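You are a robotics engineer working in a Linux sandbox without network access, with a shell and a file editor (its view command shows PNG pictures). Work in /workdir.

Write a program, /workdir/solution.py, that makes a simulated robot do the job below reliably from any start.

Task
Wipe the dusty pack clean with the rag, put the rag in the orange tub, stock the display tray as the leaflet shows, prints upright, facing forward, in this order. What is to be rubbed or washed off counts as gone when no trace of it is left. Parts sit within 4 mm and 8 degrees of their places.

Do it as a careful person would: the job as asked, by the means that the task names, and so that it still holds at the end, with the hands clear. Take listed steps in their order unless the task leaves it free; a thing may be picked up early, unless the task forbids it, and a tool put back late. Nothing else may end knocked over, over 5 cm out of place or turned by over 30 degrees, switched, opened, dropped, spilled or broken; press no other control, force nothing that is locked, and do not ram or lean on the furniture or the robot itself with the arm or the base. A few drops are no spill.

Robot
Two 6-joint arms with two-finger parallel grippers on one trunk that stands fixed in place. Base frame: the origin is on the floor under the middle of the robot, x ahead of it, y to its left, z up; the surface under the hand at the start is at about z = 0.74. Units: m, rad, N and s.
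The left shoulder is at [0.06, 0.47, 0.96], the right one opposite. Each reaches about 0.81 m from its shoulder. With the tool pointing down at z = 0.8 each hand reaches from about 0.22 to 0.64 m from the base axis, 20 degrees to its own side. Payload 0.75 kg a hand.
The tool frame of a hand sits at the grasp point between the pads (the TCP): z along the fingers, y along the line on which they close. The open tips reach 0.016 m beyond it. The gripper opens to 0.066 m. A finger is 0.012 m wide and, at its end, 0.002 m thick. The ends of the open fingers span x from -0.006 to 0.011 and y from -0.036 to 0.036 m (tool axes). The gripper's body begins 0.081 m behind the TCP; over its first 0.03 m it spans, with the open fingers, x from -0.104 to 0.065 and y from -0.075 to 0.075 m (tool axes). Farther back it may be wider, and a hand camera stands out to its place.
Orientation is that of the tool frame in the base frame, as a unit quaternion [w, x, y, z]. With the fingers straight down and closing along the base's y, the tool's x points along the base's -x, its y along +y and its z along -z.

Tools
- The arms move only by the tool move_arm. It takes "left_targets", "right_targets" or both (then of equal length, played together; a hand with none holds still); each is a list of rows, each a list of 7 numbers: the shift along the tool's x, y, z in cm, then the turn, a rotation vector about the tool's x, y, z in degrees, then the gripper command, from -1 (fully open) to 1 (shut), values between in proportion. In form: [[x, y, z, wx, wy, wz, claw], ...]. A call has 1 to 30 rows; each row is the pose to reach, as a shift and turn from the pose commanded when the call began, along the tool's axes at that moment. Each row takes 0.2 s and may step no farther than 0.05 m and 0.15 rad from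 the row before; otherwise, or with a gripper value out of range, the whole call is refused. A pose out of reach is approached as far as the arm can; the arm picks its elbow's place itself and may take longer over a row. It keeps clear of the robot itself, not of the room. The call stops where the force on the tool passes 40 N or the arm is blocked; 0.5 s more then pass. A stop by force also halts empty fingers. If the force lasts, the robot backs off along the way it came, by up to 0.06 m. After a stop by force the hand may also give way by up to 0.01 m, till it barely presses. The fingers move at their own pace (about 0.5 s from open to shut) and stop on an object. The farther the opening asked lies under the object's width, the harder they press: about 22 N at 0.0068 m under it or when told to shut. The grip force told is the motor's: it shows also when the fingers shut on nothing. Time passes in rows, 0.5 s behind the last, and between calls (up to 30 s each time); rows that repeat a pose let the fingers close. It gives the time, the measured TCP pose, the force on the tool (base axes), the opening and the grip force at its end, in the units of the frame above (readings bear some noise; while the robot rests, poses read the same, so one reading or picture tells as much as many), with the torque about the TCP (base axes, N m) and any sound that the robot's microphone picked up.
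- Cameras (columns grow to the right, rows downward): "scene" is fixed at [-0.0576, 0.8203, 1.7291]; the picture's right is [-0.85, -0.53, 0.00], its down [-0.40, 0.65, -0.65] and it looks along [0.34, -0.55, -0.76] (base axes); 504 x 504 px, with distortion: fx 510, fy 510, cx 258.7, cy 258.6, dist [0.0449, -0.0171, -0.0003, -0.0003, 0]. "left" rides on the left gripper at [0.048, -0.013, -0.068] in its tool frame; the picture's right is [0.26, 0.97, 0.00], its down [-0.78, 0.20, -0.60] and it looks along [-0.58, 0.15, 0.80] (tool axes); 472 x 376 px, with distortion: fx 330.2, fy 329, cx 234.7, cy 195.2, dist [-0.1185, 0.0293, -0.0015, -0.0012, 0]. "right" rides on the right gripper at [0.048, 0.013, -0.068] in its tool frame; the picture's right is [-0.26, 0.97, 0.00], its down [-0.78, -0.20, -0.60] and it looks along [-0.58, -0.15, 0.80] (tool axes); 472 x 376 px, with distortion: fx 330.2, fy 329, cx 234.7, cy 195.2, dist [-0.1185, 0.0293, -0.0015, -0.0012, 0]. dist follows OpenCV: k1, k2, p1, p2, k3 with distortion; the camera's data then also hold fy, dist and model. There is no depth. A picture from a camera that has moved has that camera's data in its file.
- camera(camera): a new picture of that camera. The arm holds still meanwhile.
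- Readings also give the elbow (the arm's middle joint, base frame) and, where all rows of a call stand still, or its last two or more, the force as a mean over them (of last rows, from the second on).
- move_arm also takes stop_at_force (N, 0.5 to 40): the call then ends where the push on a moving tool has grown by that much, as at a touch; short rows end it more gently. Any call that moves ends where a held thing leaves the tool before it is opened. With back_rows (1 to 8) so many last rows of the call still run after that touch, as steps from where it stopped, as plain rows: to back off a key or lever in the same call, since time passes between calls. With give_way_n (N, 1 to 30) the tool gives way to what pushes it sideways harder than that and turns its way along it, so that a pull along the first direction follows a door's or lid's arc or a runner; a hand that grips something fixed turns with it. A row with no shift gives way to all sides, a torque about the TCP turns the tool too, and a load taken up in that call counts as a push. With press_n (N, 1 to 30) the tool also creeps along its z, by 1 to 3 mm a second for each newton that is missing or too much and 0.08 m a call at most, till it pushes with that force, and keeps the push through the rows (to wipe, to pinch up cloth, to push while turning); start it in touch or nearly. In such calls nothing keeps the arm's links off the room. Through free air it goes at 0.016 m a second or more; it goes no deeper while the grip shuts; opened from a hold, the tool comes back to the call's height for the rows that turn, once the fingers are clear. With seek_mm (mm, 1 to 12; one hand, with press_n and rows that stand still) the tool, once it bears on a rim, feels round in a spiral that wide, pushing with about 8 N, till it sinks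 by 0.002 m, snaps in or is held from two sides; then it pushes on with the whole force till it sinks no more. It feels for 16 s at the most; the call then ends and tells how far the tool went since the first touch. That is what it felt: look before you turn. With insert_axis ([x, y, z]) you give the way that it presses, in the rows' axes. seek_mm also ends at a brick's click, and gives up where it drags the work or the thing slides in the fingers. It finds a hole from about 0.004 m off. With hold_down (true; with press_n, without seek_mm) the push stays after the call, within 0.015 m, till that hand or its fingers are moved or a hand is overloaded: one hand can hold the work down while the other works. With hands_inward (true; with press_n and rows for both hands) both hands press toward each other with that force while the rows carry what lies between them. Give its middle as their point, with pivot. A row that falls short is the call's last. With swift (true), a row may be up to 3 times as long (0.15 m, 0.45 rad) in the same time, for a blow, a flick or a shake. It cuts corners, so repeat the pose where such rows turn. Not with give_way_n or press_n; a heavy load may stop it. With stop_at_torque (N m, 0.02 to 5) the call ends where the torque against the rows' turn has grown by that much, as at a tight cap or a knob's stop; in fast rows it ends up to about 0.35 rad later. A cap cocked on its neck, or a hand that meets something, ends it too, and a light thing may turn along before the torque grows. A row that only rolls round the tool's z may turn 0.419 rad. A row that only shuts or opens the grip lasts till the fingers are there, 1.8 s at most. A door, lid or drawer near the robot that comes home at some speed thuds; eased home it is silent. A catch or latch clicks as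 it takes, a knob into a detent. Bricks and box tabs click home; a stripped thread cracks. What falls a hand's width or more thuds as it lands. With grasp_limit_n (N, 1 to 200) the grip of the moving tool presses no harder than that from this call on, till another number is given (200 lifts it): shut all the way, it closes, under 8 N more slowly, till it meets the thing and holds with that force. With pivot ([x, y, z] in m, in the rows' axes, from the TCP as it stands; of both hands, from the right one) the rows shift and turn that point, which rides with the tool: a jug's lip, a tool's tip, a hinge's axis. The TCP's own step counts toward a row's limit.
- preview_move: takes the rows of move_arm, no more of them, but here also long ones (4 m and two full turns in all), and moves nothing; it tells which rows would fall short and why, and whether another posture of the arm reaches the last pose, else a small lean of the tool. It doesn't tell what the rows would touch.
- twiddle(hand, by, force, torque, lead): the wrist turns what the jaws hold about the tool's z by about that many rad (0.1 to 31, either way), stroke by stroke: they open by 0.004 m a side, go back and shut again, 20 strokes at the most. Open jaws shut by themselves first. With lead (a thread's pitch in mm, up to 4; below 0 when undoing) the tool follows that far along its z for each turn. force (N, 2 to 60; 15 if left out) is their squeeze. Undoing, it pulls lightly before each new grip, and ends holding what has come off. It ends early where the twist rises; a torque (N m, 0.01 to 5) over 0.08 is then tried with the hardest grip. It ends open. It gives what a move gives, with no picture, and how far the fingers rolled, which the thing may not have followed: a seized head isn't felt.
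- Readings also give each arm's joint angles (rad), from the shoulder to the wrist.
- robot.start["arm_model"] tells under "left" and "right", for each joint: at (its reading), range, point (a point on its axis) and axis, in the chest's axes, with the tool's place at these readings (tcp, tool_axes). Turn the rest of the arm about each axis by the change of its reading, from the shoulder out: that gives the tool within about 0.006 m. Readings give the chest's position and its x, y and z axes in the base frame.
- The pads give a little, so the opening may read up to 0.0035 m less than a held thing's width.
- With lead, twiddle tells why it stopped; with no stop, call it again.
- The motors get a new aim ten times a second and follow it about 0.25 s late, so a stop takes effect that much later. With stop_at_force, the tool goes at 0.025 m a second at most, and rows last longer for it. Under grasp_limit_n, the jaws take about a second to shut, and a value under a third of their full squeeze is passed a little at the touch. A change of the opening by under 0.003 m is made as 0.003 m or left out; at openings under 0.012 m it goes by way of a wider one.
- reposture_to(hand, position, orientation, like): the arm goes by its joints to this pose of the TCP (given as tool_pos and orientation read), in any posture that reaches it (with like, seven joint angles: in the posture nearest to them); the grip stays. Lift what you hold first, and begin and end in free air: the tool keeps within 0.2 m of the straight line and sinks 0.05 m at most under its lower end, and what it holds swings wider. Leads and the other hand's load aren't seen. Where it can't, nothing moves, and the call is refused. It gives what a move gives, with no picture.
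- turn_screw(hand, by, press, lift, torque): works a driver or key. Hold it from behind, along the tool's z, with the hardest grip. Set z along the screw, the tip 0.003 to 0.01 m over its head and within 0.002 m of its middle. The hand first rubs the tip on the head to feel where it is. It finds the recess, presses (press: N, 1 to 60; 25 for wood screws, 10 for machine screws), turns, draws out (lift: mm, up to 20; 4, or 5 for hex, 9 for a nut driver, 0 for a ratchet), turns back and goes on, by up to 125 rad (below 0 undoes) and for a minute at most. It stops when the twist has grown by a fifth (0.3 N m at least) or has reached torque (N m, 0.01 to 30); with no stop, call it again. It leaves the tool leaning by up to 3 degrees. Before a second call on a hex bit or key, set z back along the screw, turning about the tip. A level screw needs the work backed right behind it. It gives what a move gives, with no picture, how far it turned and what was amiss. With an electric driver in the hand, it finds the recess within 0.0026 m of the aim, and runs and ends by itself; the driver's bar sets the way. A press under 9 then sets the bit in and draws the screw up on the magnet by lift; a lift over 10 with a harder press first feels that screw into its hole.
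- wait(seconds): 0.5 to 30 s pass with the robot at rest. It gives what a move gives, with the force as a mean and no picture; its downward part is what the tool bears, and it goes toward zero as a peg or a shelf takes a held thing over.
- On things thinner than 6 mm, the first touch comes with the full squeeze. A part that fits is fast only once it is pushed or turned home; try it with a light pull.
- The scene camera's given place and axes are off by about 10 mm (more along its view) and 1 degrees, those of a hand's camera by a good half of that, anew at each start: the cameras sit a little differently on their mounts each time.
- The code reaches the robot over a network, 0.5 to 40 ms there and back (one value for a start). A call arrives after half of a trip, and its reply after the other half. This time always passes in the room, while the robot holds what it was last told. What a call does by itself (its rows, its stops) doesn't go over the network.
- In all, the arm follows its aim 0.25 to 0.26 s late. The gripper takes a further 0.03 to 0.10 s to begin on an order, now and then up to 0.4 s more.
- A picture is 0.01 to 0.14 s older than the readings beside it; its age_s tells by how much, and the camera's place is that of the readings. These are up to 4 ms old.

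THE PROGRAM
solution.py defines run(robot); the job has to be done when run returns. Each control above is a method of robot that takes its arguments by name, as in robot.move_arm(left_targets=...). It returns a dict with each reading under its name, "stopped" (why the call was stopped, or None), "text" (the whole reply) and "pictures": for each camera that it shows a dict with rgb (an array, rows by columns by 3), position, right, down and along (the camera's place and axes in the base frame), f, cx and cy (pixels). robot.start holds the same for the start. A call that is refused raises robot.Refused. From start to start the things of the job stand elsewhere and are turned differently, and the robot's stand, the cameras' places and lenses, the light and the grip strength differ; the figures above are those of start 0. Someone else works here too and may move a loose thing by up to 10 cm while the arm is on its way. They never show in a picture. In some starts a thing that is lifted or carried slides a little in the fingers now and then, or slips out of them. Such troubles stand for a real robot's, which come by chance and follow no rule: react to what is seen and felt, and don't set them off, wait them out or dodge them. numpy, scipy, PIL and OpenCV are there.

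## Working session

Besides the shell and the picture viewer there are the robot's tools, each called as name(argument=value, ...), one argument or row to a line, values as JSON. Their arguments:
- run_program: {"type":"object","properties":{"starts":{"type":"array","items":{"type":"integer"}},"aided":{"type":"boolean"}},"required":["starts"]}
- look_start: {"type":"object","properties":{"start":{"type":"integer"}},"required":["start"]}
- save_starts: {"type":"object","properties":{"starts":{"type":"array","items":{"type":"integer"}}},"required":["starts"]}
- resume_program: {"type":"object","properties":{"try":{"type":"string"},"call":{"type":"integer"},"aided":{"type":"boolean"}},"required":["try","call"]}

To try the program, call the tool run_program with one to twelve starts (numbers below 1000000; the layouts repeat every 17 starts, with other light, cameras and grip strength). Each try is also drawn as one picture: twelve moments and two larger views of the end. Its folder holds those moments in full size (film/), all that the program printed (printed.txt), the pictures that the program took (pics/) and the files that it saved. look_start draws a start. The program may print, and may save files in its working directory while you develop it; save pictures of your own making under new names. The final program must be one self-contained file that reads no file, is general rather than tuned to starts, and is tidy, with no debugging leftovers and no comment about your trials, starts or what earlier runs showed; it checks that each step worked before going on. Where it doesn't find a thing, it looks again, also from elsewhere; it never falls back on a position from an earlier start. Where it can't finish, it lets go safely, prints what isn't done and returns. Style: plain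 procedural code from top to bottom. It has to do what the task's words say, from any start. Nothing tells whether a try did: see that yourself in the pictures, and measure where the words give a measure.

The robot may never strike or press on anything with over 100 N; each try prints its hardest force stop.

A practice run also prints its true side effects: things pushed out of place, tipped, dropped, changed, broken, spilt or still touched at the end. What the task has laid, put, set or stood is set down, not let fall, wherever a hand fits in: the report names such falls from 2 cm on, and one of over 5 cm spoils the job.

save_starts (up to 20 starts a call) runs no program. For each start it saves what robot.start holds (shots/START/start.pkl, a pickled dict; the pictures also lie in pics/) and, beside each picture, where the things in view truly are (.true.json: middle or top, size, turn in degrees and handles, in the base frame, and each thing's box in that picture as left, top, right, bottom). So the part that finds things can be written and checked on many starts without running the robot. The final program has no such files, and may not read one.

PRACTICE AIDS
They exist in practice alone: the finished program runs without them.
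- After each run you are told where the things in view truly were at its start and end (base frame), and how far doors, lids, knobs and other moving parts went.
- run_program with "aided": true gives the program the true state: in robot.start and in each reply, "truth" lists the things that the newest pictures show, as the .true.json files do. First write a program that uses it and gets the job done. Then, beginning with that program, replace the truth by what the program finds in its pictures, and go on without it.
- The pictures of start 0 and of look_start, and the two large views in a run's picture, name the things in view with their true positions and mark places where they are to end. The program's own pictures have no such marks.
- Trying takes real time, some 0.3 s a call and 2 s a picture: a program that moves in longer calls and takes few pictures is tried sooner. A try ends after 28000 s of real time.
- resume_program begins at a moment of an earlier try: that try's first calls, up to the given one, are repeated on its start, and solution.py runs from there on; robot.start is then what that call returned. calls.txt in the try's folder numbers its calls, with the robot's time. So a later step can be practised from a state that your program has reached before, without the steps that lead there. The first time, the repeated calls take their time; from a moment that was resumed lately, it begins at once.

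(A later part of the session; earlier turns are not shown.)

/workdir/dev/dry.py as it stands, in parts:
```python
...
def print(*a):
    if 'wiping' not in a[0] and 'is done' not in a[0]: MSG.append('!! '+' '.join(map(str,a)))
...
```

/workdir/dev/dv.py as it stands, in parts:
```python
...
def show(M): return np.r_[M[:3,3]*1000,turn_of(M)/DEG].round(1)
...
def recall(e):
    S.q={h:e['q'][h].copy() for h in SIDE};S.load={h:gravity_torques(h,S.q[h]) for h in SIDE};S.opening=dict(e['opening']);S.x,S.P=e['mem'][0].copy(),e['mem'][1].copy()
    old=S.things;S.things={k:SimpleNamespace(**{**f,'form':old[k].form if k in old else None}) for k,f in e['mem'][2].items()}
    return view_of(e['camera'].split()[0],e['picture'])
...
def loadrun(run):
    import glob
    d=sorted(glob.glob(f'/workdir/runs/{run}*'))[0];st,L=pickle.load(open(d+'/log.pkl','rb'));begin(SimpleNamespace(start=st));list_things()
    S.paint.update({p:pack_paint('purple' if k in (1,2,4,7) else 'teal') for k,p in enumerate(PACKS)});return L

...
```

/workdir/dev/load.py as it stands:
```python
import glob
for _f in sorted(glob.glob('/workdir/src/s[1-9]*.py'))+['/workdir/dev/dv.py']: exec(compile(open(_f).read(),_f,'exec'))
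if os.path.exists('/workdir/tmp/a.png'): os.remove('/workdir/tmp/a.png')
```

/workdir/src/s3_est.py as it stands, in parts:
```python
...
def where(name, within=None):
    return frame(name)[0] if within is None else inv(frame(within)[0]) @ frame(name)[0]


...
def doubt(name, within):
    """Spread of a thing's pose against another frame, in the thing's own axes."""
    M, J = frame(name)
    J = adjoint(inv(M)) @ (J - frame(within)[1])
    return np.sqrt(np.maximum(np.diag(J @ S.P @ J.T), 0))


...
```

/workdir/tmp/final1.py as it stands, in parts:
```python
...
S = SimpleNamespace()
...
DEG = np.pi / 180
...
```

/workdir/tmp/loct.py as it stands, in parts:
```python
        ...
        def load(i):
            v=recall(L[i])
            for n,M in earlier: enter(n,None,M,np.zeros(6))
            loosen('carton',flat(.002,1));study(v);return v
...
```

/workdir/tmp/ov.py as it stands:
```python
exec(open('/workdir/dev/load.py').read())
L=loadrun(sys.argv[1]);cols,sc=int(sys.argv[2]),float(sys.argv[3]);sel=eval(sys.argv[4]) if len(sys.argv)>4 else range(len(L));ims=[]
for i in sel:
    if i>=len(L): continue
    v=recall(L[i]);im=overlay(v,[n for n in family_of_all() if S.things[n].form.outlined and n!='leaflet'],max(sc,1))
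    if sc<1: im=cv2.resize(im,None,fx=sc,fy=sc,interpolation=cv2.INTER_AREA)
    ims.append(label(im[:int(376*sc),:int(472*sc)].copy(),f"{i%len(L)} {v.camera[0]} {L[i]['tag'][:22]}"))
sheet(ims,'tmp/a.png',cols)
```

```bash
cd /workdir; cat dev/dv.py dev/hook.py dev/full.py; ls runs | tail -14; head -60 runs/035*/notes.txt
```

```text
# dev helpers (exec'd after the src files)
import pickle,sys,os,time
np.set_printoptions(precision=2,suppress=True,linewidth=170)
def overlay(view,names=None,sc=2,rot=True):
    im=cv2.resize(np.ascontiguousarray(view.picture['rgb'][:,:,::-1]),None,fx=sc,fy=sc,interpolation=cv2.INTER_CUBIC)
    for name in (names if names is not None else [n for n in family_of_all() if S.things[n].form.outlined and n!="leaflet"]):
        s=outline(view,name)
        if not len(s[0]): continue
        uv=pixels(view,apply(where(name,view.camera),s[0]));_,off,cl=find_edges(view,name,s,3)
        for a,o,c in zip(uv,off,cl):
            cv2.circle(im,tuple(np.round(((a+.5)*sc-.5)*8).astype(int).tolist()),8,(0,255,0) if c>0 and abs(o)<1.2 else (0,0,255),-1,cv2.LINE_AA,3)
    return im[::-1,::-1].copy() if rot and view.camera!='scene camera' else im
def sheet(ims,name,cols=3):
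    H=max(i.shape[0] for i in ims);W=max(i.shape[1] for i in ims);M=np.zeros(((len(ims)+cols-1)//cols*H,cols*W,3),np.uint8)
    for k,im in enumerate(ims): M[k//cols*H:k//cols*H+im.shape[0],k%cols*W:k%cols*W+im.shape[1]]=im
    cv2.imwrite(name,M)
def label(im,t): cv2.putText(im,str(t),(3,14),0,0.5,(0,255,255),1);return im
def show(M): return np.r_[M[:3,3]*1000,turn_of(M)/DEG].round(1)
LOG=[]
def keep(view,tag=''):
    LOG.append(dict(tag=tag,camera=view.camera,picture=view.picture,q={h:S.q[h].copy() for h in SIDE},opening=dict(S.opening),mem=remember(),reply=S.reply));return view
def dump(): 
    for e in LOG:
        for f in e['mem'][2].values(): f['form']=None
    pickle.dump((S.robot.start,LOG),open('log.pkl','wb'))
def recall(e):
    S.q={h:e['q'][h].copy() for h in SIDE};S.load={h:gravity_torques(h,S.q[h]) for h in SIDE};S.opening=dict(e['opening']);S.x,S.P=e['mem'][0].copy(),e['mem'][1].copy()
    old=S.things;S.things={k:SimpleNamespace(**{**f,'form':old[k].form if k in old else None}) for k,f in e['mem'][2].items()}
    return view_of(e['camera'].split()[0],e['picture'])
TRUE={}
def truths(r):
    for t in r.get('truth',[]): TRUE[t['name']]=t
    return r.get('truth',[])
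def tpose(name): t=TRUE[name];return on_table(*t.get('centre',t.get('top'))[:2],t['yaw']*DEG)
def state(h): return f"t={S.reply['t']:.0f} op={S.opening[h]*1000:.1f} g={S.reply[h+'_grip_force']} F={S.reply[h+'_force']}"
def fitshape(obs,build,par,free,spans,prior=2.0,loose=(.003,1.5)):
    """obs: list of (entry-like recall function giving view, name). per-observation pose is free."""
    from scipy.spatial import cKDTree
    D=[np.zeros(6) for _ in obs];p0=dict(par)
    for span in spans:
        names=free if span<=7 else [];N=6*len(obs)+len(names);H=np.zeros((N,N));g=np.zeros(N);rs=[];cache={}
        for a,(get,name,arg) in enumerate(obs):
            if arg not in cache:
                cache[arg]=(build(par,arg),[build({**par,k:par[k]+.01},arg) for k in names])
            form,alts=cache[arg]
            v=get();t=S.things[name];t.form=form;t.pose=t.pose@nudge(S.x[t.at])@nudge(D[a]);S.x[t.at]=0
            s=outline(v,name);W=1/spread_of(*loose)**2;sl=slice(6*a,6*a+6);H[sl,sl]+=np.diag(W);g[sl]-=W*D[a]
            if len(s[0])<4: continue
            n,off,cl=find_edges(v,name,s,span);M=where(name,v.camera);X=apply(M,s[0])
            slope=(np.c_[n,-(n*X[:,:2]).sum(1)/X[:,2]]*v.picture['f']/X[:,2:])@M[:3,:3]
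            J=np.zeros((len(X),N));J[:,sl]=np.c_[slope,np.cross(s[0],slope)]
            for k,f in enumerate(alts):
                d,i=cKDTree(f.points).query(s[0]);J[:,6*len(obs)+k]=((f.points[i]-s[0])*slope).sum(1)/.01*(d<1e-4)
            no=max(.5,span/4);w=cl/no**2/(1+(off/no)**2);H+=J.T@(J*w[:,None]);g+=J.T@(w*off);rs.append(off[cl>0])
        for k,nm in enumerate(names): H[6*len(obs)+k,6*len(obs)+k]+=1/prior**2;g[6*len(obs)+k]-=(par[nm]-p0[nm])/prior**2
        x=np.linalg.solve(H,g)
        for a in range(len(obs)): D[a]+=x[6*a:6*a+6]
        for k,nm in enumerate(names): par[nm]+=x[6*len(obs)+k]
    print('med',np.median(abs(np.concatenate(rs))).round(2),len(np.concatenate(rs)),{k:round(float(v),2) for k,v in par.items()})
    return D
def posed(obs,D,build,par):
    for (get,name,arg),d in zip(obs,D):
        v=get();t=S.things[name];t.form=build(par,arg);t.pose=t.pose@nudge(S.x[t.at])@nudge(d);S.x[t.at]=0;yield v,name
def ray(v,u,rot=False):
    p=v.picture;u=np.array(u,float)
    if rot: u=v.size-1-u
    K=np.array([[p['f'],0,p['cx']],[0,p['fy'],p['cy']],[0,0,1]]);n=cv2.undistortPoints(u[None,None],K,np.array(p['dist']))[0,0]
    C=where(v.camera);return C[:3,3],C[:3,:3]@np.r_[n,1]
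def at_z(v,u,z,rot=False):
    e,r=ray(v,u,rot);return e+r*(z-e[2])/r[2]
def tri(rays):
    A=sum(np.eye(3)-np.outer(unit(r),unit(r)) for e,r in rays);return np.linalg.solve(A,sum((np.eye(3)-np.outer(unit(r),unit(r)))@e for e,r in rays))
def loadrun(run):
    import glob
    d=sorted(glob.glob(f'/workdir/runs/{run}*'))[0];st,L=pickle.load(open(d+'/log.pkl','rb'));begin(SimpleNamespace(start=st));list_things()
    S.paint.update({p:pack_paint('purple' if k in (1,2,4,7) else 'teal') for k,p in enumerate(PACKS)});return L

_note_reply=note_reply
def note_reply(reply): S.reply=reply;_note_reply(reply)

# dev: log every picture, dump at exit
_snap=snap
def snap(camera):
    v=_snap(camera)
    if LOG: LOG[-1]['after']=LOG[-1].get('after') or None
    keep(v,sys._getframe(1).f_code.co_name+'<'+sys._getframe(2).f_code.co_name);return v
_lock=lock_on
def lock_on(view,mem,least,spans=None):
    r=_lock(view,mem,least,spans);name=mem[0] if mem else None
    if LOG and LOG[-1]['picture'] is view.picture:
        LOG[-1].setdefault('locks',[]).append((name,round(r)))
        if r: LOG[-1]['mem']=remember()
    return r
TN={'tray':'display tray','blue rack':0,'purple rack':0,'tub':0,'sign':'red sign','blue ticket':'blue price ticket','purple ticket':'purple price ticket'}
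def errors(tag=''):
    r=S.robot.camera(camera='scene');T=truths(r);out=[]
    for n,k in TN.items():
        if (k or n) in TRUE:
            M=where(n);t=TRUE[k or n];c=apply(M,(0,0,{'sign':.075}.get(n,.03)));out.append(f"{n[:8]} {((c[:2]-t.get('centre',t.get('top'))[:2])*1000).round()} {wrap(yaw_of(M)-t['yaw']*DEG)/DEG:.0f}")
    P=np.array([t['centre'] for t in T if 'pack' in t['name']])
    if len(P): out.append('packs '+str([round(norm(P-where(p)[:3,3],axis=1).min()*1000) for p in PACKS]))
    print(tag,f"t={S.reply['t']:.0f} n={len(LOG)} cpu={time.process_time():.0f}",' | '.join(out))

NOTES=open('notes.txt','w');T0=time.time()
def note(tag,*a):
    print(f"[{S.reply['t']:.0f}s r{time.time()-T0:.0f} n{len(LOG)} c{getattr(S.robot,'n',0)}] {tag}",*[np.round(v*1000,1) if isinstance(v,float) else v for v in a],f"| op {S.opening['left']*1000:.1f} {S.opening['right']*1000:.1f}",file=NOTES,flush=True)
_print=print
def print(*a,**k):
    if 'file' not in k and hasattr(S,'reply'): note('!!',*map(str,a));_print(f'n{len(LOG)}',*a,**k)
    else: _print(*a,**k)
class Counted:
    def __init__(s,r): s.r=r;s.n=0;s.start=r.start;s.Refused=r.Refused
    def __getattr__(s,k):
        f=getattr(s.r,k)
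        def g(**kw): s.n+=1;return f(**kw)
        return g
def checkpoint(tag):
    d={k:v for k,v in vars(S).items() if k!='robot'};pickle.dump((d,S.robot.n,S.robot.start),open(f'/workdir/tmp/ck_{tag}.pkl','wb'));print('CHECKPOINT',tag,S.robot.n)
def reload(tag,robot):
    d,n,st=pickle.load(open(f'/workdir/tmp/ck_{tag}.pkl','rb'));S.robot=Counted(robot);S.robot.n=n;S.robot.start=st
    begin(S.robot);list_things();forms={k:t.form for k,t in S.things.items()};vars(S).update(d)
    for k,t in S.things.items(): t.form=forms[k]

_run=run
NO=int(os.getcwd().split('start')[-1]) if 'start' in os.getcwd() else 5000
class Done(Exception): pass
if NO<1000:
    def wipe(): pass
    def put_rag_away(): pass
elif NO<2000 or NO in (2019,6009):
    def draw_tray_near():
        note('idle');S.robot.wait(seconds=10);note('idle');S.robot.wait(seconds=10);note('idle')
        for a,d in ((25,25),(5,30)):
            M=where(DUSTY)
            if aim_camera('right',apply(M,(0,0,.012)),.15,slant(yaw_of(M)+(90+a)*DEG,d)): confirm(snap('right'),'carton')
        raise Done
def final_truth():
    T=[t for c in ('scene',) for t in S.robot.camera(camera=c).get('truth',[])]
    P=lambda t:pose(t.get('centre',t.get('top')))@rz(t['yaw']*DEG)
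    tr=[t for t in T if t['name']=='display tray']
    if not tr: return
    I=inv(P(tr[0])@shift(z=-.0272));out=[]
    seats=[shift(x,0,.003)@slot(k) for x in LANES.values() for k in range(4)]+[shift(x,0,.0302) for x in LANES.values()]+[shift(x/1000,y/1000,.0345+(.075 if n=='sign' else .03)) for n,(x,y) in SOCKETS.items()]
    for t in T:
        if any(w in t['name'] for w in('pack','rack','sign','price')):
            M=I@P(t);d=min((M[:3,3]-s[:3,3] for s in seats),key=norm)*1000;out.append(f"{t['name'].split()[-1][:2]}{norm(d):.1f}"+(f"({d[0]:+.0f}{d[1]:+.0f}{d[2]:+.0f}/{yaw_of(M)/DEG:.0f}/{t['tilt']})" if norm(d)>2.5 else '') if norm(d)<30 else t['name'].split()[-1][:2]+'?')
    _print(*out);note('final',*out)
def run(robot):
    try: _run(Counted(robot))
    except Done: pass
    except Exception as e:
        import traceback;note('crash',traceback.format_exc());print('CRASH',repr(e),[f.name for f in traceback.extract_tb(e.__traceback__)][2:])
    finally: final_truth();note('end',f'cpu {time.process_time():.0f}');dump()
028_start2019
033_start1067
033_start2019
034_start6002
034_start6003
034_start6004
034_start6005
034_start6007
034_start6009
034_start6011
034_start6013
034_start6014
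034_start6015
035_start6009
[23s r22 n8 c16] front blue rack 25 1.00 0.76 0.18 | op 65.9 65.9
[30s r29 n12 c23] front purple rack 0 1.00 0.78 0.17 | op 65.9 65.9
[100s r93 n31 c61] purple {'0': -2.0, '1': 2.0, '2': 2.0, '3': -1.98, '4': 2.0, '5': -2.0, '6': -2.0, '7': 2.0} | op 65.9 65.9
[120s r152 n36 c75] rag lifted | op 9.9 65.9
[128s r216 n37 c78] !! wipe: Moved: carton | op 9.2 65.9
[128s r216 n37 c78] forget carton [533.8 160.7 740.    0.    0.  -86.7] | op 9.2 65.9
[172s r516 n40 c92] wiped 15.0 12.0 0.22 27.3 | op 8.0 65.9
[188s r631 n41 c97] wiped 37.3 36.3 0.12 3.3 | op 8.0 65.9
[216s r800 n44 c109] !! put_rag_away: Moved: tub | op 65.9 65.9
[216s r800 n44 c109] forget tub [359.6 309.  740.    0.    0.   81.7] | op 65.9 65.9
[231s r812 n46 c116] final pa? ra? pa? pa? pa? ti? ra? pa? pa? pa? pa? ti? si? | op 65.9 65.9
[231s r812 n46 c116] end cpu 25 | op 65.9 65.9
```

```bash
cd /workdir; cat src/s7_wipe.py src/s9_run.py
```

```text
# ---------------------------------------------------------------- the rag

DUSTY = "pack 4"
CLEAN = 0.26  # the most that clean crackers vary in log brightness


def green_patch(view, height=0.012):
    """The points at that height over the table that the rag covers in this view, and whether all of it shows."""
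    X = np.stack([*np.mgrid[0.15:0.85:0.003, -0.3:0.62:0.003], np.full((234, 307), TABLE + height)], -1)
    uv = pixels(view, apply(inv(where(view.camera)), X))
    blind = ~in_picture(view, uv, 2) | (sample(view.colours["black"], uv) > 0.8)
    green = (sample(view.colours["green"], uv) > 0.5) & ~blind
    count, labels = cv2.connectedComponents(cv2.morphologyEx(np.uint8(green), cv2.MORPH_CLOSE, np.ones((5, 5))))
    sizes = [(labels == k).sum() * 0.003 ** 2 for k in range(count)]
    fitting = [k for k in range(1, count) if 0.001 < sizes[k] < 0.03]
    if not fitting:
        return None, False
    patch = labels == max(fitting, key=sizes.__getitem__)
    return X[patch], (blind & (cv2.dilate(np.uint8(patch), np.ones((5, 5))) > 0)).sum() < 12


def find_rag(hint=None):
    """Gives the rag's middle and the bearing of its long side."""
    for hint in [hint, *SWEEP["left"]]:
        points = green_patch(snap("scene"))[0] if hint is None else np.array([[*hint[:2], TABLE]])
        for farther in (1.0, 1.15, 1.4):
            if points is not None:
                points, whole = green_patch(look("left", "rag", 0, 80, farther, points.mean(0)))
                if whole or (points is not None and farther > 1.3):
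                    long_side = np.linalg.eigh(np.cov(points[:, :2].T))[1][:, -1]
                    return points.mean(0), np.arctan2(long_side[1], long_side[0])
    raise Trouble("the rag is nowhere to be seen")


def take_rag():
    middle, bearing = find_rag()
    turns = (0, 180, 20, -20, 160, 200, 45, -45, 135, 225, 90, 270)
    grasps = [(2 * abs(np.sin(turned * DEG)), rz(turned * DEG) @ grasp((0, 0, 0.004))) for turned in turns]
    spot = on_table(*middle[:2], bearing - np.pi / 2)
    M = spot @ choose("left", "rag", grasps, [spot @ shift(z=0.012), spot @ shift(z=0.16)], 0.05)
    travel("left", shift(z=0.07) @ M, 0.05)
    for height in (0.03, 0.012):
        points = green_patch(snap("left"))[0]
        if points is None or (norm(points[:, :2] - middle[:2], axis=1) < 0.02).sum() < 50:
            raise Trouble("the rag has been moved")
        glide("left", [shift(z=height) @ M])
    settle("left", shift(z=0.012) @ M, within=0.002, tries=2)
    glide("left", [M], 0.03)
    pinch("left", 200)
    S.rag_held = True
    glide("left", [shift(z=0.17) @ M])
    note("rag lifted")
    if S.opening["left"] < 0.001:
        raise Dropped("left")


def watch_dust():
    """Station the right camera where it sees the dusty pack past the wiping hand."""
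    M = where(DUSTY)
    for aside, dip, distance in ((60, 26, 0.32), (65, 20, 0.34), (70, 25, 0.36)):
        if aim_camera("right", apply(M, (0, 0, 0.02)), distance, slant(yaw_of(M) + (90 + aside) * DEG, dip)):
            return
    raise Trouble("the dusty pack cannot be watched")


def see_dust():
    """How blotchy the crackers above the dusty pack's band look, as the spread of their log brightness."""
    loosen("carton", flat(0.003, 1.2))
    view = snap("right")
    confirm(view, "carton", 0.02, 9)
    z, x = np.mgrid[0.036:0:-0.0005, -0.033:0.033:0.0005]
    face = sample(view.rgb, pixels(view, apply(where(DUSTY, view.camera), np.stack([x, np.full(x.shape, -0.007), z], -1))))
    logs = np.log(cv2.GaussianBlur(face.mean(2), (0, 0), 2) + 10)[(z > 0.0115 + 0.121 * x) & (np.hypot(x, z) < 0.03)]
    return np.percentile(logs, 85) - np.percentile(logs, 30)


def rubbing(x, z, gap):
    """The tool pose with the fingertips that far off a spot of the pack's bulging front."""
    sunk = 0.25 * max(abs(x) - 0.02, 0) + 0.25 * max(z - 0.03, 0)
    return grasp((x, sunk - 0.009 - gap, z), 0, 65)


def strokes(across):
    xs, zs = np.linspace(-0.03, 0.03, 7), np.linspace(0.042, -0.005, 6)
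    if across:
        return [(x, z) for k, z in enumerate(zs) for x in xs[::(-1) ** k * 2]]
    return [(x, z) for k, x in enumerate(xs) for z in zs[[0, 2, 5]][::(-1) ** k]]


def wipe():
    """Rub in turn across and down, until the pack has looked clean after three passes in a row.

    The loose carton limits the pressure: while dust shows, the rag keeps it giving way all through a pass."""
    if not S.rag_held:
        park("right")
        take_rag()
    aside, gaps, clean = rubbing(-0.03, 0.04, 0.06), (0.015, 0.012), 0
    travel("left", shift(z=0.1) @ where(DUSTY) @ aside)
    watch_dust()
    see_dust()
    for passes in range(10):
        stood, spots = where(DUSTY), strokes(passes % 2 == 0)
        glide("left", [stood @ aside], 0.1)
        if not passes:
            settle("left", stood @ aside, TIP, 0.0015, 2)
        glide("left", [stood @ rubbing(*spot, gap) for spot, gap in zip(spots, np.linspace(*gaps, len(spots)))] + [stood @ aside])
        glide("left", [shift(z=0.1) @ stood @ aside], 0.15)
        dust = see_dust()
        clean = clean + 1 if dust < CLEAN else 0
        if clean == 3:
            return
        touch = gaps[1] + max((inv(stood) @ where(DUSTY))[1, 3], 0)
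        note("wiped", gaps[0], gaps[1], f"{dust:.2f}", touch - gaps[1])
        gaps = np.maximum(touch - np.array((0.002, 0.003) if clean else (0.002, 0.012)), 0.002)
    print("The wiping shows no clear end in the pictures.")


def rag_in_tub():
    view = look("left", "tub", 0, 85)
    confirm(view, "tub")
    points = green_patch(view, 0.03)[0]
    share = 0 if points is None else (abs(apply(inv(where("tub")), points)[:, :2]).max(1) < 0.08).mean()
    note("rag in tub", str(share))
    return share > 0.97


def put_rag_away():
    """Lay the rag into the tub, drawing it along the diagonal so that it does not heap up against a wall."""
    if not S.rag_held:
        if rag_in_tub():
            return
        take_rag()
    view = snap("scene")
    if not lock_on(view, ["tub"], 30):
        acquire(view, "tub")
    spots = [where("tub") @ shift(along, along, z) for along, z in ((-0.015, 0.17), (-0.015, 0.09), (0.02, 0.022))]
    turns = [rz(k * np.pi / 4) @ grasp((0, 0, 0)) for k in range(8)]
    G = choose("left", "rag", [(norm(turn_of(inv(where("left")) @ spots[0] @ G)), G) for G in turns], spots, 0.04)
    travel("left", spots[0] @ G)
    glide("left", [spot @ G for spot in spots[1:]])
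    set_grip("left", 0.04)
    S.rag_held = False
    glide("left", [shift(z=0.13) @ spots[-1] @ G], 0.1)
    if not rag_in_tub():
        raise Trouble("the rag is not in the tub")


# ---------------------------------------------------------------- the job

def take_note_of(trouble):
    """Forget the place of whatever the trouble has shown to be elsewhere."""
    names = held(trouble.args[0]) if isinstance(trouble, Dropped) else trouble.args * isinstance(trouble, (Moved, Lost))
    for name in names:
        if name == "rag":
            S.rag_held = False
            continue
        note("forget", name, show(where(name)))
        hand_to(name, None, np.zeros(6))
        mark(name, False)
        if name in STANDING:
            S.things[name].pose = on_table(*where(name)[:2, 3], yaw_of(where(name)))
        elif name in CARDS:
            S.things[name].form = card_shape(INK[name.split()[0]], *CARDS[name][1:])


def lift_clear(hand):
    """Take the rag out of the cameras' way; draw any other held thing out of its slot, if it is in one."""
    name = held(hand)[0]
    if name == "rag":
        follow(hand, line(hand, pose((0, 0, max(TABLE + 0.22 - where(hand)[2, 3], 0))) @ where(hand), 0.1) or [])
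        park(hand)
    elif clearance(hand, S.goal[hand], hand_points(hand, S.opening[hand]), obstacles(hand)) < 0.004:
        up = where(name)[:3, 2] if where(name)[2, 2] > 0.9 else np.array([0, 0, 1])
        follow(hand, line(hand, pose(0.05 * up) @ where(hand), 0.04) or [])


def recover():
    """Take the hands out from among the things, and find again all that has been seen before and is missing."""
    for hand in sorted(SIDE, key=lambda hand: bool(held(hand))):
        (lift_clear if held(hand) else withdraw)(hand)
    for name in S.home:
        if not S.things[name].known:
            find(name)
    for name in PACKS + list(CARDS):
        if S.things[name].parent is None and not S.things[name].known:
            locate(name)


def attempt(step, *arguments):
    """Do a step; after trouble, sort things out and go on from where they are. Gives whether it got done."""
    troubles = []
    while len(troubles) < 12 and max(map(troubles.count, troubles), default=0) < 4:
        try:
            if troubles:
                recover()
            step(*arguments)
            return True
        except (Trouble, S.robot.Refused, np.linalg.LinAlgError) as trouble:
            troubles.append(f"{type(trouble).__name__}: {trouble}")
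            print(f"{step.__name__}: {troubles[-1]}")
            take_note_of(trouble)
    return False


def set_down(hand):
    """Lower what a hand holds to a free spot of the table, as flat as the hand allows, and let go."""
    name, options = held(hand)[0], []
    G, middle = where(hand, name), S.things[name].form.middle
    points, around = hand_points(hand, S.opening[hand]), obstacles(hand)
    tilts = (0, -50, 50, -90, 90) if name in S.paint else (0,)
    for x, y, yaw, tilt in grid(np.arange(0.42, 0.65, 0.04), np.arange(-0.54, 0.42, 0.05), np.arange(0, 360, 45), tilts):
        M = on_table(x, y, yaw * DEG) @ rx(tilt * DEG)
        M = shift(z=TABLE + 0.002 - apply(M @ G, points)[:, 2].min()) @ M
        options.append((apply(M, middle)[2] + norm((M - where(hand))[:2, 3]) / 20, M @ G))
    for _, tool in sorted(options, key=lambda option: option[0]):
        above = shift(z=0.12) @ tool
        if burden(hand, [tool, above]) < 1 and clearance(hand, angles_for(hand, tool), points, around) > 0.0015:
            travel(hand, above)
            glide(hand, [shift(z=-0.003) @ tool], 0.04)
            set_grip(hand, S.wide[hand])
            take_note_of(Dropped(hand))
            return
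    raise Trouble(f"there is no free spot for the {name}")


def clear_hands():
    """Lay down whatever is still held, and park both hands."""
    if len(S.home) == len(STANDING):
        S.floor = TABLE
        for name in STANDING:
            mark(name, True)
    for hand in sorted(SIDE, key=lambda hand: bool(held(hand))):
        try:
            if held(hand):
                lift_clear(hand)
            if held(hand) == ["rag"]:
                put_rag_away()
            elif held(hand):
                set_down(hand)
            withdraw(hand)
        except (Trouble, S.robot.Refused) as trouble:
            print(f"The {hand} hand is not clear: {trouble}")


def run(robot):
    begin(robot)
    list_things()
    job = [("look round", calibrate), ("find the things", survey), ("tell the packs apart", sort_packs),
           ("wipe the dusty pack", wipe), ("put the rag in the tub", put_rag_away), ("draw the tray near", draw_tray_near)]
    job += [(f"set the {colour} rack", set_rack, colour) for colour in LANES]
    job += [(f"stock {colour} pack {k + 1}", stock_pack, colour, k) for colour in LANES for k in range(4)]
    job.insert(-1, ("put the carton back", put_back, "carton"))
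    job += [("plug in the sign", plug_card, "sign"), ("put the tray back", put_back, "tray")]
    job += [(f"plug in the {colour} ticket", plug_card, colour + " ticket") for colour in LANES]
    undone = []
    while job:
        words, step, *arguments = job.pop(0)
        if not attempt(step, *arguments):
            undone.append(words)
            if step is not put_back:
                break
    clear_hands()
    undone += [words for words, *_ in job]
    print("Not done: " + ", ".join(undone) if undone else "The job is done.")
```

```bash
cd /workdir; cat > tmp/l1.py <<'E'
exec(open('/workdir/dev/load.py').read())
L=loadrun('035')
for i,e in enumerate(L[:32]): print(i,e['camera'],e['tag'],e.get('locks'))
E
python3 tmp/l1.py; python3 tmp/ov.py 035 3 1 "[19,20,21,23,25,26]"
```

```text
0 left camera calibrate<attempt None
1 right camera calibrate<attempt None
2 scene camera find<survey None
3 right camera look<find [('tray', 200), ('tray', 0), ('tray', 164), ('tray', 0)]
4 right camera look<check [('tray', 163)]
5 scene camera find<survey None
6 right camera look<find [('blue rack', 122), ('blue rack', 94), ('tray', 104)]
7 right camera look<tell_front None
8 right camera look<check [('blue rack', 221), ('tray', 93)]
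9 scene camera find<survey None
10 right camera look<find [('purple rack', 0), ('purple rack', 197), ('tray', 0), ('blue rack', 161)]
11 right camera look<tell_front None
12 right camera look<check [('purple rack', 160), ('tray', 0), ('blue rack', 85)]
13 right camera look<find None
14 right camera look<find [('sign', 238), ('tray', 118), ('blue rack', 221), ('purple rack', 104)]
15 right camera look<check [('sign', 259), ('tray', 189), ('blue rack', 188), ('purple rack', 59)]
16 scene camera find<survey None
17 left camera look<find [('tub', 148), ('tray', 72), ('blue rack', 0), ('purple rack', 0), ('sign', 0)]
18 left camera look<check [('tub', 129), ('tray', 0), ('blue rack', 0), ('purple rack', 0), ('sign', 0)]
19 left camera look<check [('tray', 0), ('tray', 0), ('tray', 0)]
20 right camera look<find [('tray', 172), ('tray', 0), ('tray', 134), ('tray', 0), ('blue rack', 92), ('purple rack', 0), ('sign', 0), ('tub', 0)]
21 left camera look<check [('tray', 0), ('tray', 0), ('tray', 0)]
22 right camera look<find [('tray', 173), ('tray', 0), ('tray', 134), ('tray', 0), ('blue rack', 92), ('purple rack', 0), ('sign', 0), ('tub', 0)]
23 left camera look<check [('tray', 0), ('tray', 0), ('tray', 0)]
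24 right camera look<find [('tray', 174), ('tray', 0), ('tray', 135), ('tray', 0), ('blue rack', 90), ('purple rack', 0), ('sign', 0), ('tub', 0)]
25 left camera look<find None
26 left camera look<find [('pack 0', 479), ('tray', 0), ('blue rack', 0), ('purple rack', 0), ('sign', 0), ('tub', 0)]
27 left camera look<check [('pack 0', 442), ('tray', 0), ('blue rack', 0), ('purple rack', 0), ('sign', 0), ('tub', 33)]
28 scene camera survey<attempt [('tray', 221), ('blue rack', 197), ('purple rack', 157), ('sign', 0), ('tub', 0), ('pack 0', 0)]
29 left camera look<sort_packs [('pack 0', 476)]
30 left camera look<sort_packs [('pack 0', 477)]
31 scene camera find_rag<take_rag None
```

View /workdir/tmp/a.png

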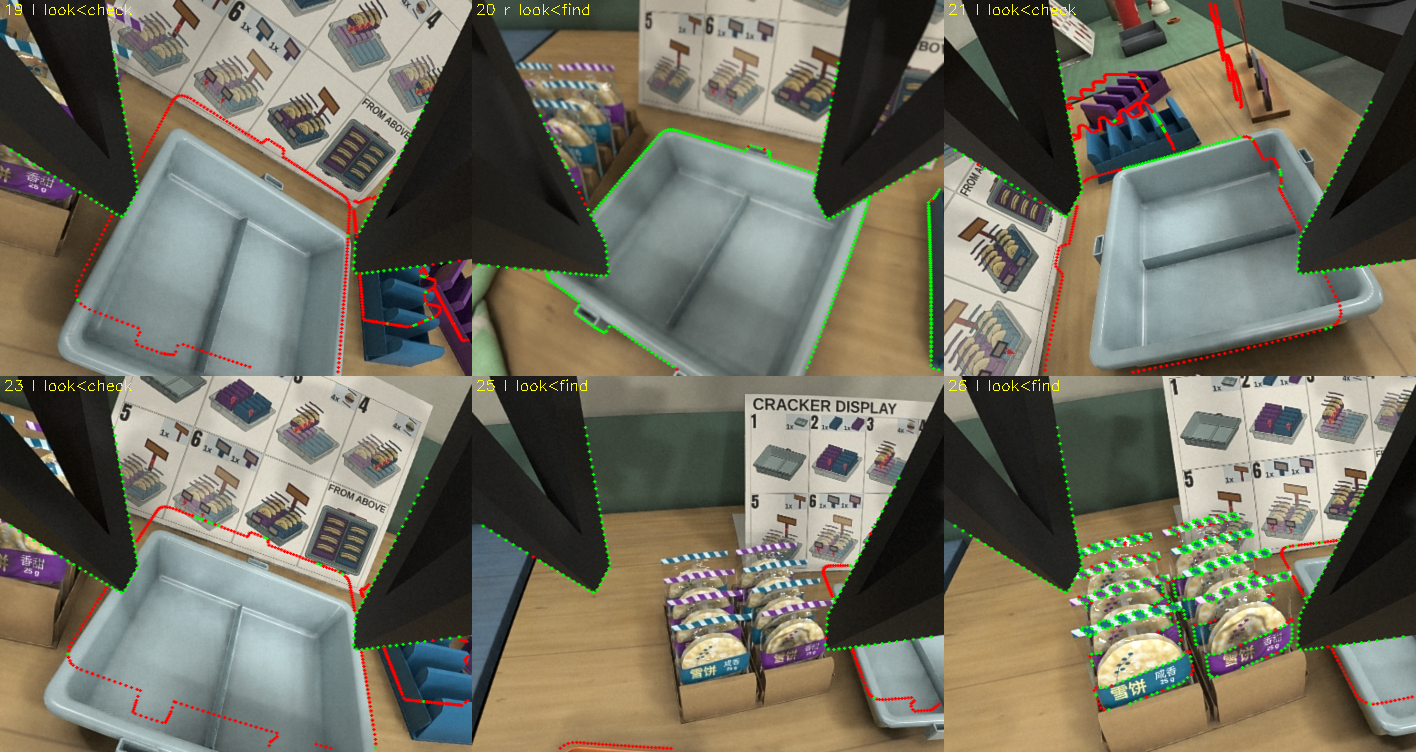

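```bash
cd /workdir; python3 tmp/ov.py 035 3 1 "[17,18,28]"; cat > tmp/l2.py <<'E'
exec(open('/workdir/dev/dv.py').read()) if 0 else None
import glob
for _f in sorted(glob.glob('/workdir/src/s[1-9]*.py'))+['/workdir/dev/dv.py']: exec(compile(open(_f).read(),_f,'exec'))
L=loadrun('035')
for i in (16,17,18,19):
    v=recall(L[i]);print(i,doubt('tray','left camera')*[1000,1000,1000,57,57,57],S.x[S.things['left joints'].at]/DEG,S.x[S.things['left base'].at]*1000,show(where('tub')))
E
python3 tmp/l2.py
```

```text
16 [32.21 42.2  33.75  3.33  3.01  3.2 ] [0. 0. 0. 0. 0. 0.] [0. 0. 0. 0. 0. 0.] [ 520. -110.  740.    0.    0.  -90.]
17 [1.87 2.49 1.17 0.2  0.16 0.37] [-1.12 -0.   -0.21  4.57  3.37  1.02] [ 3.27  6.26  2.75 -4.99  2.96  0.34] [336.4 315.7 740.   -0.   -0.   79. ]
18 [1.61 2.41 1.52 0.19 0.17 0.35] [ 1.26  0.76 -0.53  4.09  2.27  4.39] [-2.66  9.75  2.28 -7.19 -0.89  0.02] [331.1 314.8 740.    0.   -0.   79.5]
19 [3.95 5.81 6.21 0.48 0.34 0.51] [ 1.26  0.76 -0.53  4.09  2.27  4.39] [-2.66  9.75  2.28 -7.19 -0.89  0.02] [331.1 314.8 740.    0.   -0.   79.5]
```

View /workdir/tmp/a.png

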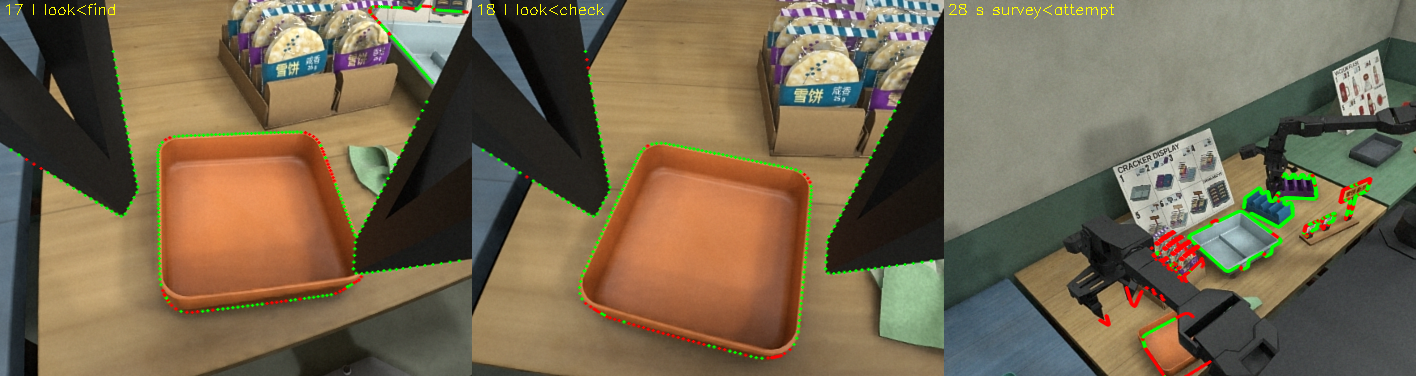

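```bash
cd /workdir; cat src/s6_grip.py
```

```text
# ---------------------------------------------------------------- ways to take hold

TIP = np.array([0.0035, 0, 0.016])
REACH = 0.594
LANES = {"purple": -0.052, "blue": 0.052}


def grasp(point, lean=0, pitch=0, flip=0):
    """A tool pose, in a thing's frame, with the fingertips at that point and closing along its y.

    The hand leans so many degrees to the thing's right, and pitches so many to its front."""
    return pose(point) @ rx(pitch * DEG) @ ry(lean * DEG) @ DOWN @ rz(flip * np.pi) @ pose(-TIP)


def rack_grasps():
    """Across two neighbouring fins."""
    return [(abs(lean) / 50 + abs(pitch + 4) / 25, grasp((0, y, 0.039), lean, pitch, flip))
            for y in (-0.016, 0.02) for lean in range(-50, 51, 10) for pitch in (4, -4, -14) for flip in (0, 1)]


def pack_grasps(hand):
    """By the upper corner on the hand's own side, which leaves the other corner to the other hand."""
    side = -SIDE[hand]
    return [(abs(lean - 35) / 30 + (pitch / 16) ** 2, grasp((0.016 * side, 0, 0.032), lean * side, pitch, flip))
            for lean in (25, 35, 45, 55, 62) for pitch in (0, 8, 15, 22) for flip in (0, 1)]


def card_grasps(name):
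    top = CARDS[name][-1] / 1000
    aside = 0.03 * (name == "sign")
    return [(abs(lean) / 50, grasp((aside * np.sin(lean * DEG), 0, top - 0.018), lean, 0, flip))
            for lean in range(-30, 61, 10) for flip in (0, 1)]


def any_pinches(name):
    """By the faces of a pack or a card, from all round."""
    if name in PACKS:
        spots = [(x, z, np.arctan2(2 * x, z)) for x, z in grid((-0.016, 0, 0.016), (-0.032, 0, 0.032)) if x or z]
    else:
        half, bottom, top = np.array(CARDS[name][1:]) / 1000
        spots = [(0, top - 0.018, 0), (0, min(0.6 * bottom, 0.025), np.pi)]
        spots += [(side * (half - 0.016), (bottom + top) / 2, side * np.pi / 2) for side in (-1, 1)]
    return [(abs(lean) / 40 + (pitch / 16) ** 2, shift(x, 0, z) @ ry(outward) @ grasp((0, 0, 0), lean, pitch, flip))
            for x, z, outward in spots for lean in (-40, -20, 0, 20, 40) for flip in (0, 1)
            for pitch in ((0, -12, 12, -22, 22) if name in PACKS else (0,))]


def edge_grasps(name):
    """Across the plate or the stem of a lying card, from its front or its back."""
    half, bottom, top = np.array(CARDS[name][1:]) / 1000
    level = (bottom + top) / 2
    spots = [(1.0, side * 0.68 * half, level, 0) for side in (-1, 1)]
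    spots += [(0.3 - z, 0, z, 90) for z in (0.085, 0.06, 0.035, 0.012)] if name == "sign" else [
        (0, 0, level, 90), (0.5, 0, 0.011, 90)]
    return [(cost + abs(lean) / 8, shift(x, 0, z) @ ry(turned * DEG) @ grasp((0, 0, 0), lean, pitch, flip))
            for cost, x, z, turned in spots for pitch in (-90, 90) for lean in (0, -12, 12) for flip in (0, 1)]


def thickness(name, G):
    """How thick a flat thing is between the fingertips of that grasp."""
    point, across = apply(G, TIP) * (1, 0, 1), G[:3, 1]
    return 0.2 - sum(first_hits(S.things[name].form.solid, point + 0.1 * way, -way[None])[0] for way in (across, -across))


def rim_grasps():
    """On the tray's rim, along its flaring wall and away from its sockets."""
    sides = ((0.098, (0,)), (0.112, (-0.07, 0, 0.07)), (0.098, (-0.07, 0.07)), (0.112, (-0.07, 0, 0.07)))
    places = [rz(k * np.pi / 2) @ shift(x, -reach) for k, (reach, spots) in enumerate(sides) for x in spots]
    return [(abs(lean) / 50 + norm(place[:2, 3]) * 10, place @ grasp((0, 0, 0.034), lean, 13, flip))
            for place in places for lean in (-30, -15, 0, 15, 30, 45) for flip in (0, 1)]


def fin_grasps():
    """Across the two front fins of the carton's left lane."""
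    return [(abs(lean) / 100 + abs(pitch + 4) / 25 + abs(x) * 10, grasp((x, -0.052, 0.039), lean, pitch, flip))
            for x in (-0.06, -0.075) for lean in range(-65, -30, 10) for pitch in (4, -4, -14) for flip in (0, 1)]


def burden(hand, poses):
    """The worst strain over tool poses; infinite if one is out of reach."""
    worst = 0
    for M in poses:
        q = angles_for(hand, M)
        if q is None:
            return np.inf
        worst = max(worst, strain(q))
    return worst


def room(hand, poses, opening, around):
    points = hand_points(hand, opening, False)
    return min(clearance(hand, angles_for(hand, M), points, around, 0.008) for M in poses)


def ranked(hand, grasps, places, opening, skip=()):
    """The grasps that serve at all these poses of a thing, the best first."""
    around = obstacles(hand, skip, False)
    options = [(cost + burden(hand, [M @ G for M in places]), G) for cost, G in grasps]
    for cost, G in sorted(options, key=lambda option: option[0]):
        if cost < np.inf and room(hand, [M @ G for M in places], opening, around) > 0.008:
            yield G


def choose(hand, name, grasps, places, opening, skip=()):
    for G in ranked(hand, grasps, places, opening, [name, *skip]):
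        return G
    raise Trouble(f"the {hand} hand has no way to hold the {name}")


# ---------------------------------------------------------------- taking, watching and letting go

def root_of(name):
    parent = S.things[name].parent
    return name if parent is None else root_of(parent)


def confirm(view, name, reach=0.008, degrees=3):
    """Fit a thing at rest; break off where the view shows that a standing one has been moved by more than so much."""
    if name not in STANDING:
        return lock_on(view, [name], 20) > 0
    loosen(name, flat(0.0005, 0.3))
    least = STANDING[name][4] / 2
    if lock_on(view, members(name), least) or (name == "tray" and lock_on(view, [name], least)):
        return True
    count, share = agreement(view, members(name))
    if count >= least and (share > 0.7 or relock(view, name, reach, degrees)):
        return True
    if count >= least and share < 0.3:
        raise Moved(name)
    return False


def refit(view, name, pivot, least=30):
    """Fit a thing that may have slid or turned about a point, in the plane of the pads."""
    if lock_on(view, [name], least) or holds_true(view, [name], least):
        return True
    if name in STANDING:  # a rack's fins are all alike, so most of it has to show
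        least = 90
    turns = [pose(pivot) @ rx(tilt) @ ry(angle) @ pose(-pivot) for tilt, angle in grid(steps_to(16, 8), steps_to(39, 3)) * DEG]
    slides = grid(steps_to(0.014, 0.0028), [0], steps_to(0.02, 0.0028))
    memory = remember()
    for D in best_matches(view, name, [name], turns, slides, 0.0017)[:5]:
        thing = S.things[name]
        enter(name, thing.parent, where(name, thing.parent) @ D, spread_of((0.004, 0.003, 0.004), (5, 4, 5)))
        if lock_on(view, [name], least, [10, 10, 7, 7, 5, 5, 3, 3, 3]):
            return True
        restore(memory)
    return False


def pinch_point(name, hand):
    return apply(where(hand, name), TIP)


def loosen_about(name, point, distance, degrees):
    A, at = adjoint(pose(point)), S.things[name].at
    S.P[at, at] += A @ np.diag(spread_of(distance, degrees) ** 2) @ A.T


def unsettle(name, hand, distance, degrees):
    """A held thing may have shifted and turned about the fingertips."""
    loosen_about(name, pinch_point(name, hand), distance, degrees)


def face(hand, M, point, flatter=0):
    """Turn the hand's camera to a point in the frame M, from its front and the hand's own side.

    Goes from one standpoint to the next as long as it is asked to."""
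    standpoints = [(35, 32, 0.25), (10, 32, 0.25), (50, 32, 0.25), (20, 42, 0.25), (35, 45, 0.27), (60, 25, 0.25),
                   (50, 45, 0.29), (0, 42, 0.25), (-20, 40, 0.25), (-45, 35, 0.27),
                   (45, 28, 0.33), (25, 28, 0.33), (60, 28, 0.34), (45, 22, 0.42), (30, 22, 0.42)]
    for aside, dip, distance in standpoints:
        if aim_camera(hand, apply(M, point), distance, slant(yaw_of(M) + (90 - SIDE[hand] * aside) * DEG, dip - flatter)):
            yield snap(hand)


def inspect(name, hand, views):
    """Measure, from the next standpoint that serves, how a thing sits in the fingers."""
    for _, view in zip(range(4), views):
        if refit(view, name, pinch_point(name, hand)):
            return view
    raise Trouble(f"the {name} is not seen in the {hand} hand")


def close_on(hand, name, G, force, entry, camera=None):
    """Move in round a thing and grip it; look and true up at the entry pose, where the fingers pass its edge."""
    glide(hand, [where(name) @ entry])
    if camera:
        confirm(snap(camera), root_of(name))
    settle(hand, where(name) @ entry, TIP, 0.0015, 2)
    glide(hand, [where(name) @ G], 0.04)
    settle(hand, where(name) @ G, TIP, 0.0015, 1)
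    return pinch(hand, force)


def seize(name, hand, G, degrees):
    """From now on the thing rides with the fingers, which have centred it between them."""
    across = np.eye(3)[abs(G[:3, 1]).argmax()]
    aside = across * (across @ (pinch_point(name, hand) - apply(G, TIP)))
    enter(name, hand, where(name, hand) @ pose(aside), np.zeros(6))
    unsettle(name, hand, (0.0015, 0.0005, 0.0015), degrees)


def tool_for(name, hand, M):
    """The tool pose that brings the held thing to M."""
    return M @ where(hand, name)


def bring(name, hand, M, point, speed=0.05, within=0.0008, tries=3):
    """Move a held thing straight to M, and true up one of its points."""
    glide(hand, [tool_for(name, hand, M)], speed)
    return settle(hand, tool_for(name, hand, M), apply(where(name, hand), point), within, tries)


def let_go(name, hand, parent, opening, rise):
    set_grip(hand, opening)
    hand_to(name, parent, spread_of(0.001, 1.5))
    glide(hand, [where(name) @ shift(z=rise) @ where(hand, name)])


# ---------------------------------------------------------------- sliding the tray and the carton within reach

SLIDING = {"tray": ("right", rim_grasps, 0.03), "carton": ("left", fin_grasps, 0.064)}


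def gap_round(name, M, around):
    """The least distance of a thing at M from the obstacles."""
    X, least = apply(M, S.things[name].form.skin[::3]), np.inf
    for into, form in around:
        local = apply(into, X)
        local = local[norm(local - form.middle, axis=1) < form.radius + 0.03]
        if len(local):
            least = min(least, (form.solid[..., :3] @ local.T + form.solid[..., 3:]).max(1).min())
    return least


def way_to(name, goal):
    return [between(where(name), goal, share) for share in np.linspace(0, 1, 7)]


def slide(name, goal):
    """Drag a standing thing over the table, then see where it is."""
    hand, grasps, opening = SLIDING[name]
    here, back, around = where(name), shift(z=-0.07), obstacles(hand, arms=False)
    grasps = [(cost, G) for cost, G in grasps() if burden(hand, [here @ G, here @ G @ back, goal @ G @ back]) < np.inf
              and room(hand, [here @ G, here @ G @ back], opening, around) > 0.008]
    G = choose(hand, name, grasps, way_to(name, goal), opening, family(name))
    travel(hand, here @ G @ back, opening)
    confirm(snap(hand), name)
    width = close_on(hand, name, G, 24, G @ shift(z=-0.032), hand)
    note("slide", name, width, show(G), show(inv(here) @ goal))
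    if width > 0.002:
        glide(hand, [M @ G for M in way_to(name, goal)[1:]], 0.03)
    M = where(hand) @ inv(G)
    put(name, *M[:2, 3], yaw_of(M), flat(0.006, 4))
    set_grip(hand, opening)
    glide(hand, [where(hand) @ back])
    park(hand)
    check(name, hand)
    note("slid", show(inv(goal) @ where(name)))


def stretch(hand, M, tools):
    """How far from the shoulder the wrist is at the farthest of these tool poses on a thing at M."""
    return norm(apply(M, np.array(tools)[:, :3] @ (0, 0, -HAND, 1)) - SHOULDER[hand], axis=1).max()


def bring_within_reach(name, tools):
    """Slide and turn a thing as little as will do for the hand to reach these tool poses on it."""
    hand = SLIDING[name][0]
    if stretch(hand, where(name), tools) < REACH:
        return
    check(name, hand)
    here, around, options = where(name), obstacles(hand, family(name), False)[0], []
    for dx, dy, angle in np.mgrid[-0.07:0.031:0.01, -0.07:0.071:0.01, -51:52:3].reshape(3, -1).T:
        M = shift(dx, dy) @ here @ rz(angle * DEG)
        options.append((max(stretch(hand, M, tools) - REACH + 0.016, 0) * 100 + (np.hypot(dx, dy) / 0.08) ** 2 + (angle / 50) ** 2, M))
    for _, M in sorted(options, key=lambda option: option[0]):
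        if all(gap_round(name, step, around) > 0.012 for step in way_to(name, M)[:1:-1]):
            slide(name, M)
            if stretch(hand, where(name), tools) > max(REACH, stretch(hand, M, tools) + 0.01):
                raise Trouble(f"the {name} has not followed")
            return
    raise Trouble(f"there is no room to move the {name}")


def put_back(name):
    """Slide a thing back to where it stood at first, unless it is close to that."""
    def astray():
        d = nudge_of(inv(S.home[name]) @ where(name))
        return norm(d[:3]) > 0.03 or norm(d[3:]) > 20 * DEG

    if astray():
        slide(name, S.home[name])
        if astray():
            raise Trouble(f"the {name} is not back in its place")
```

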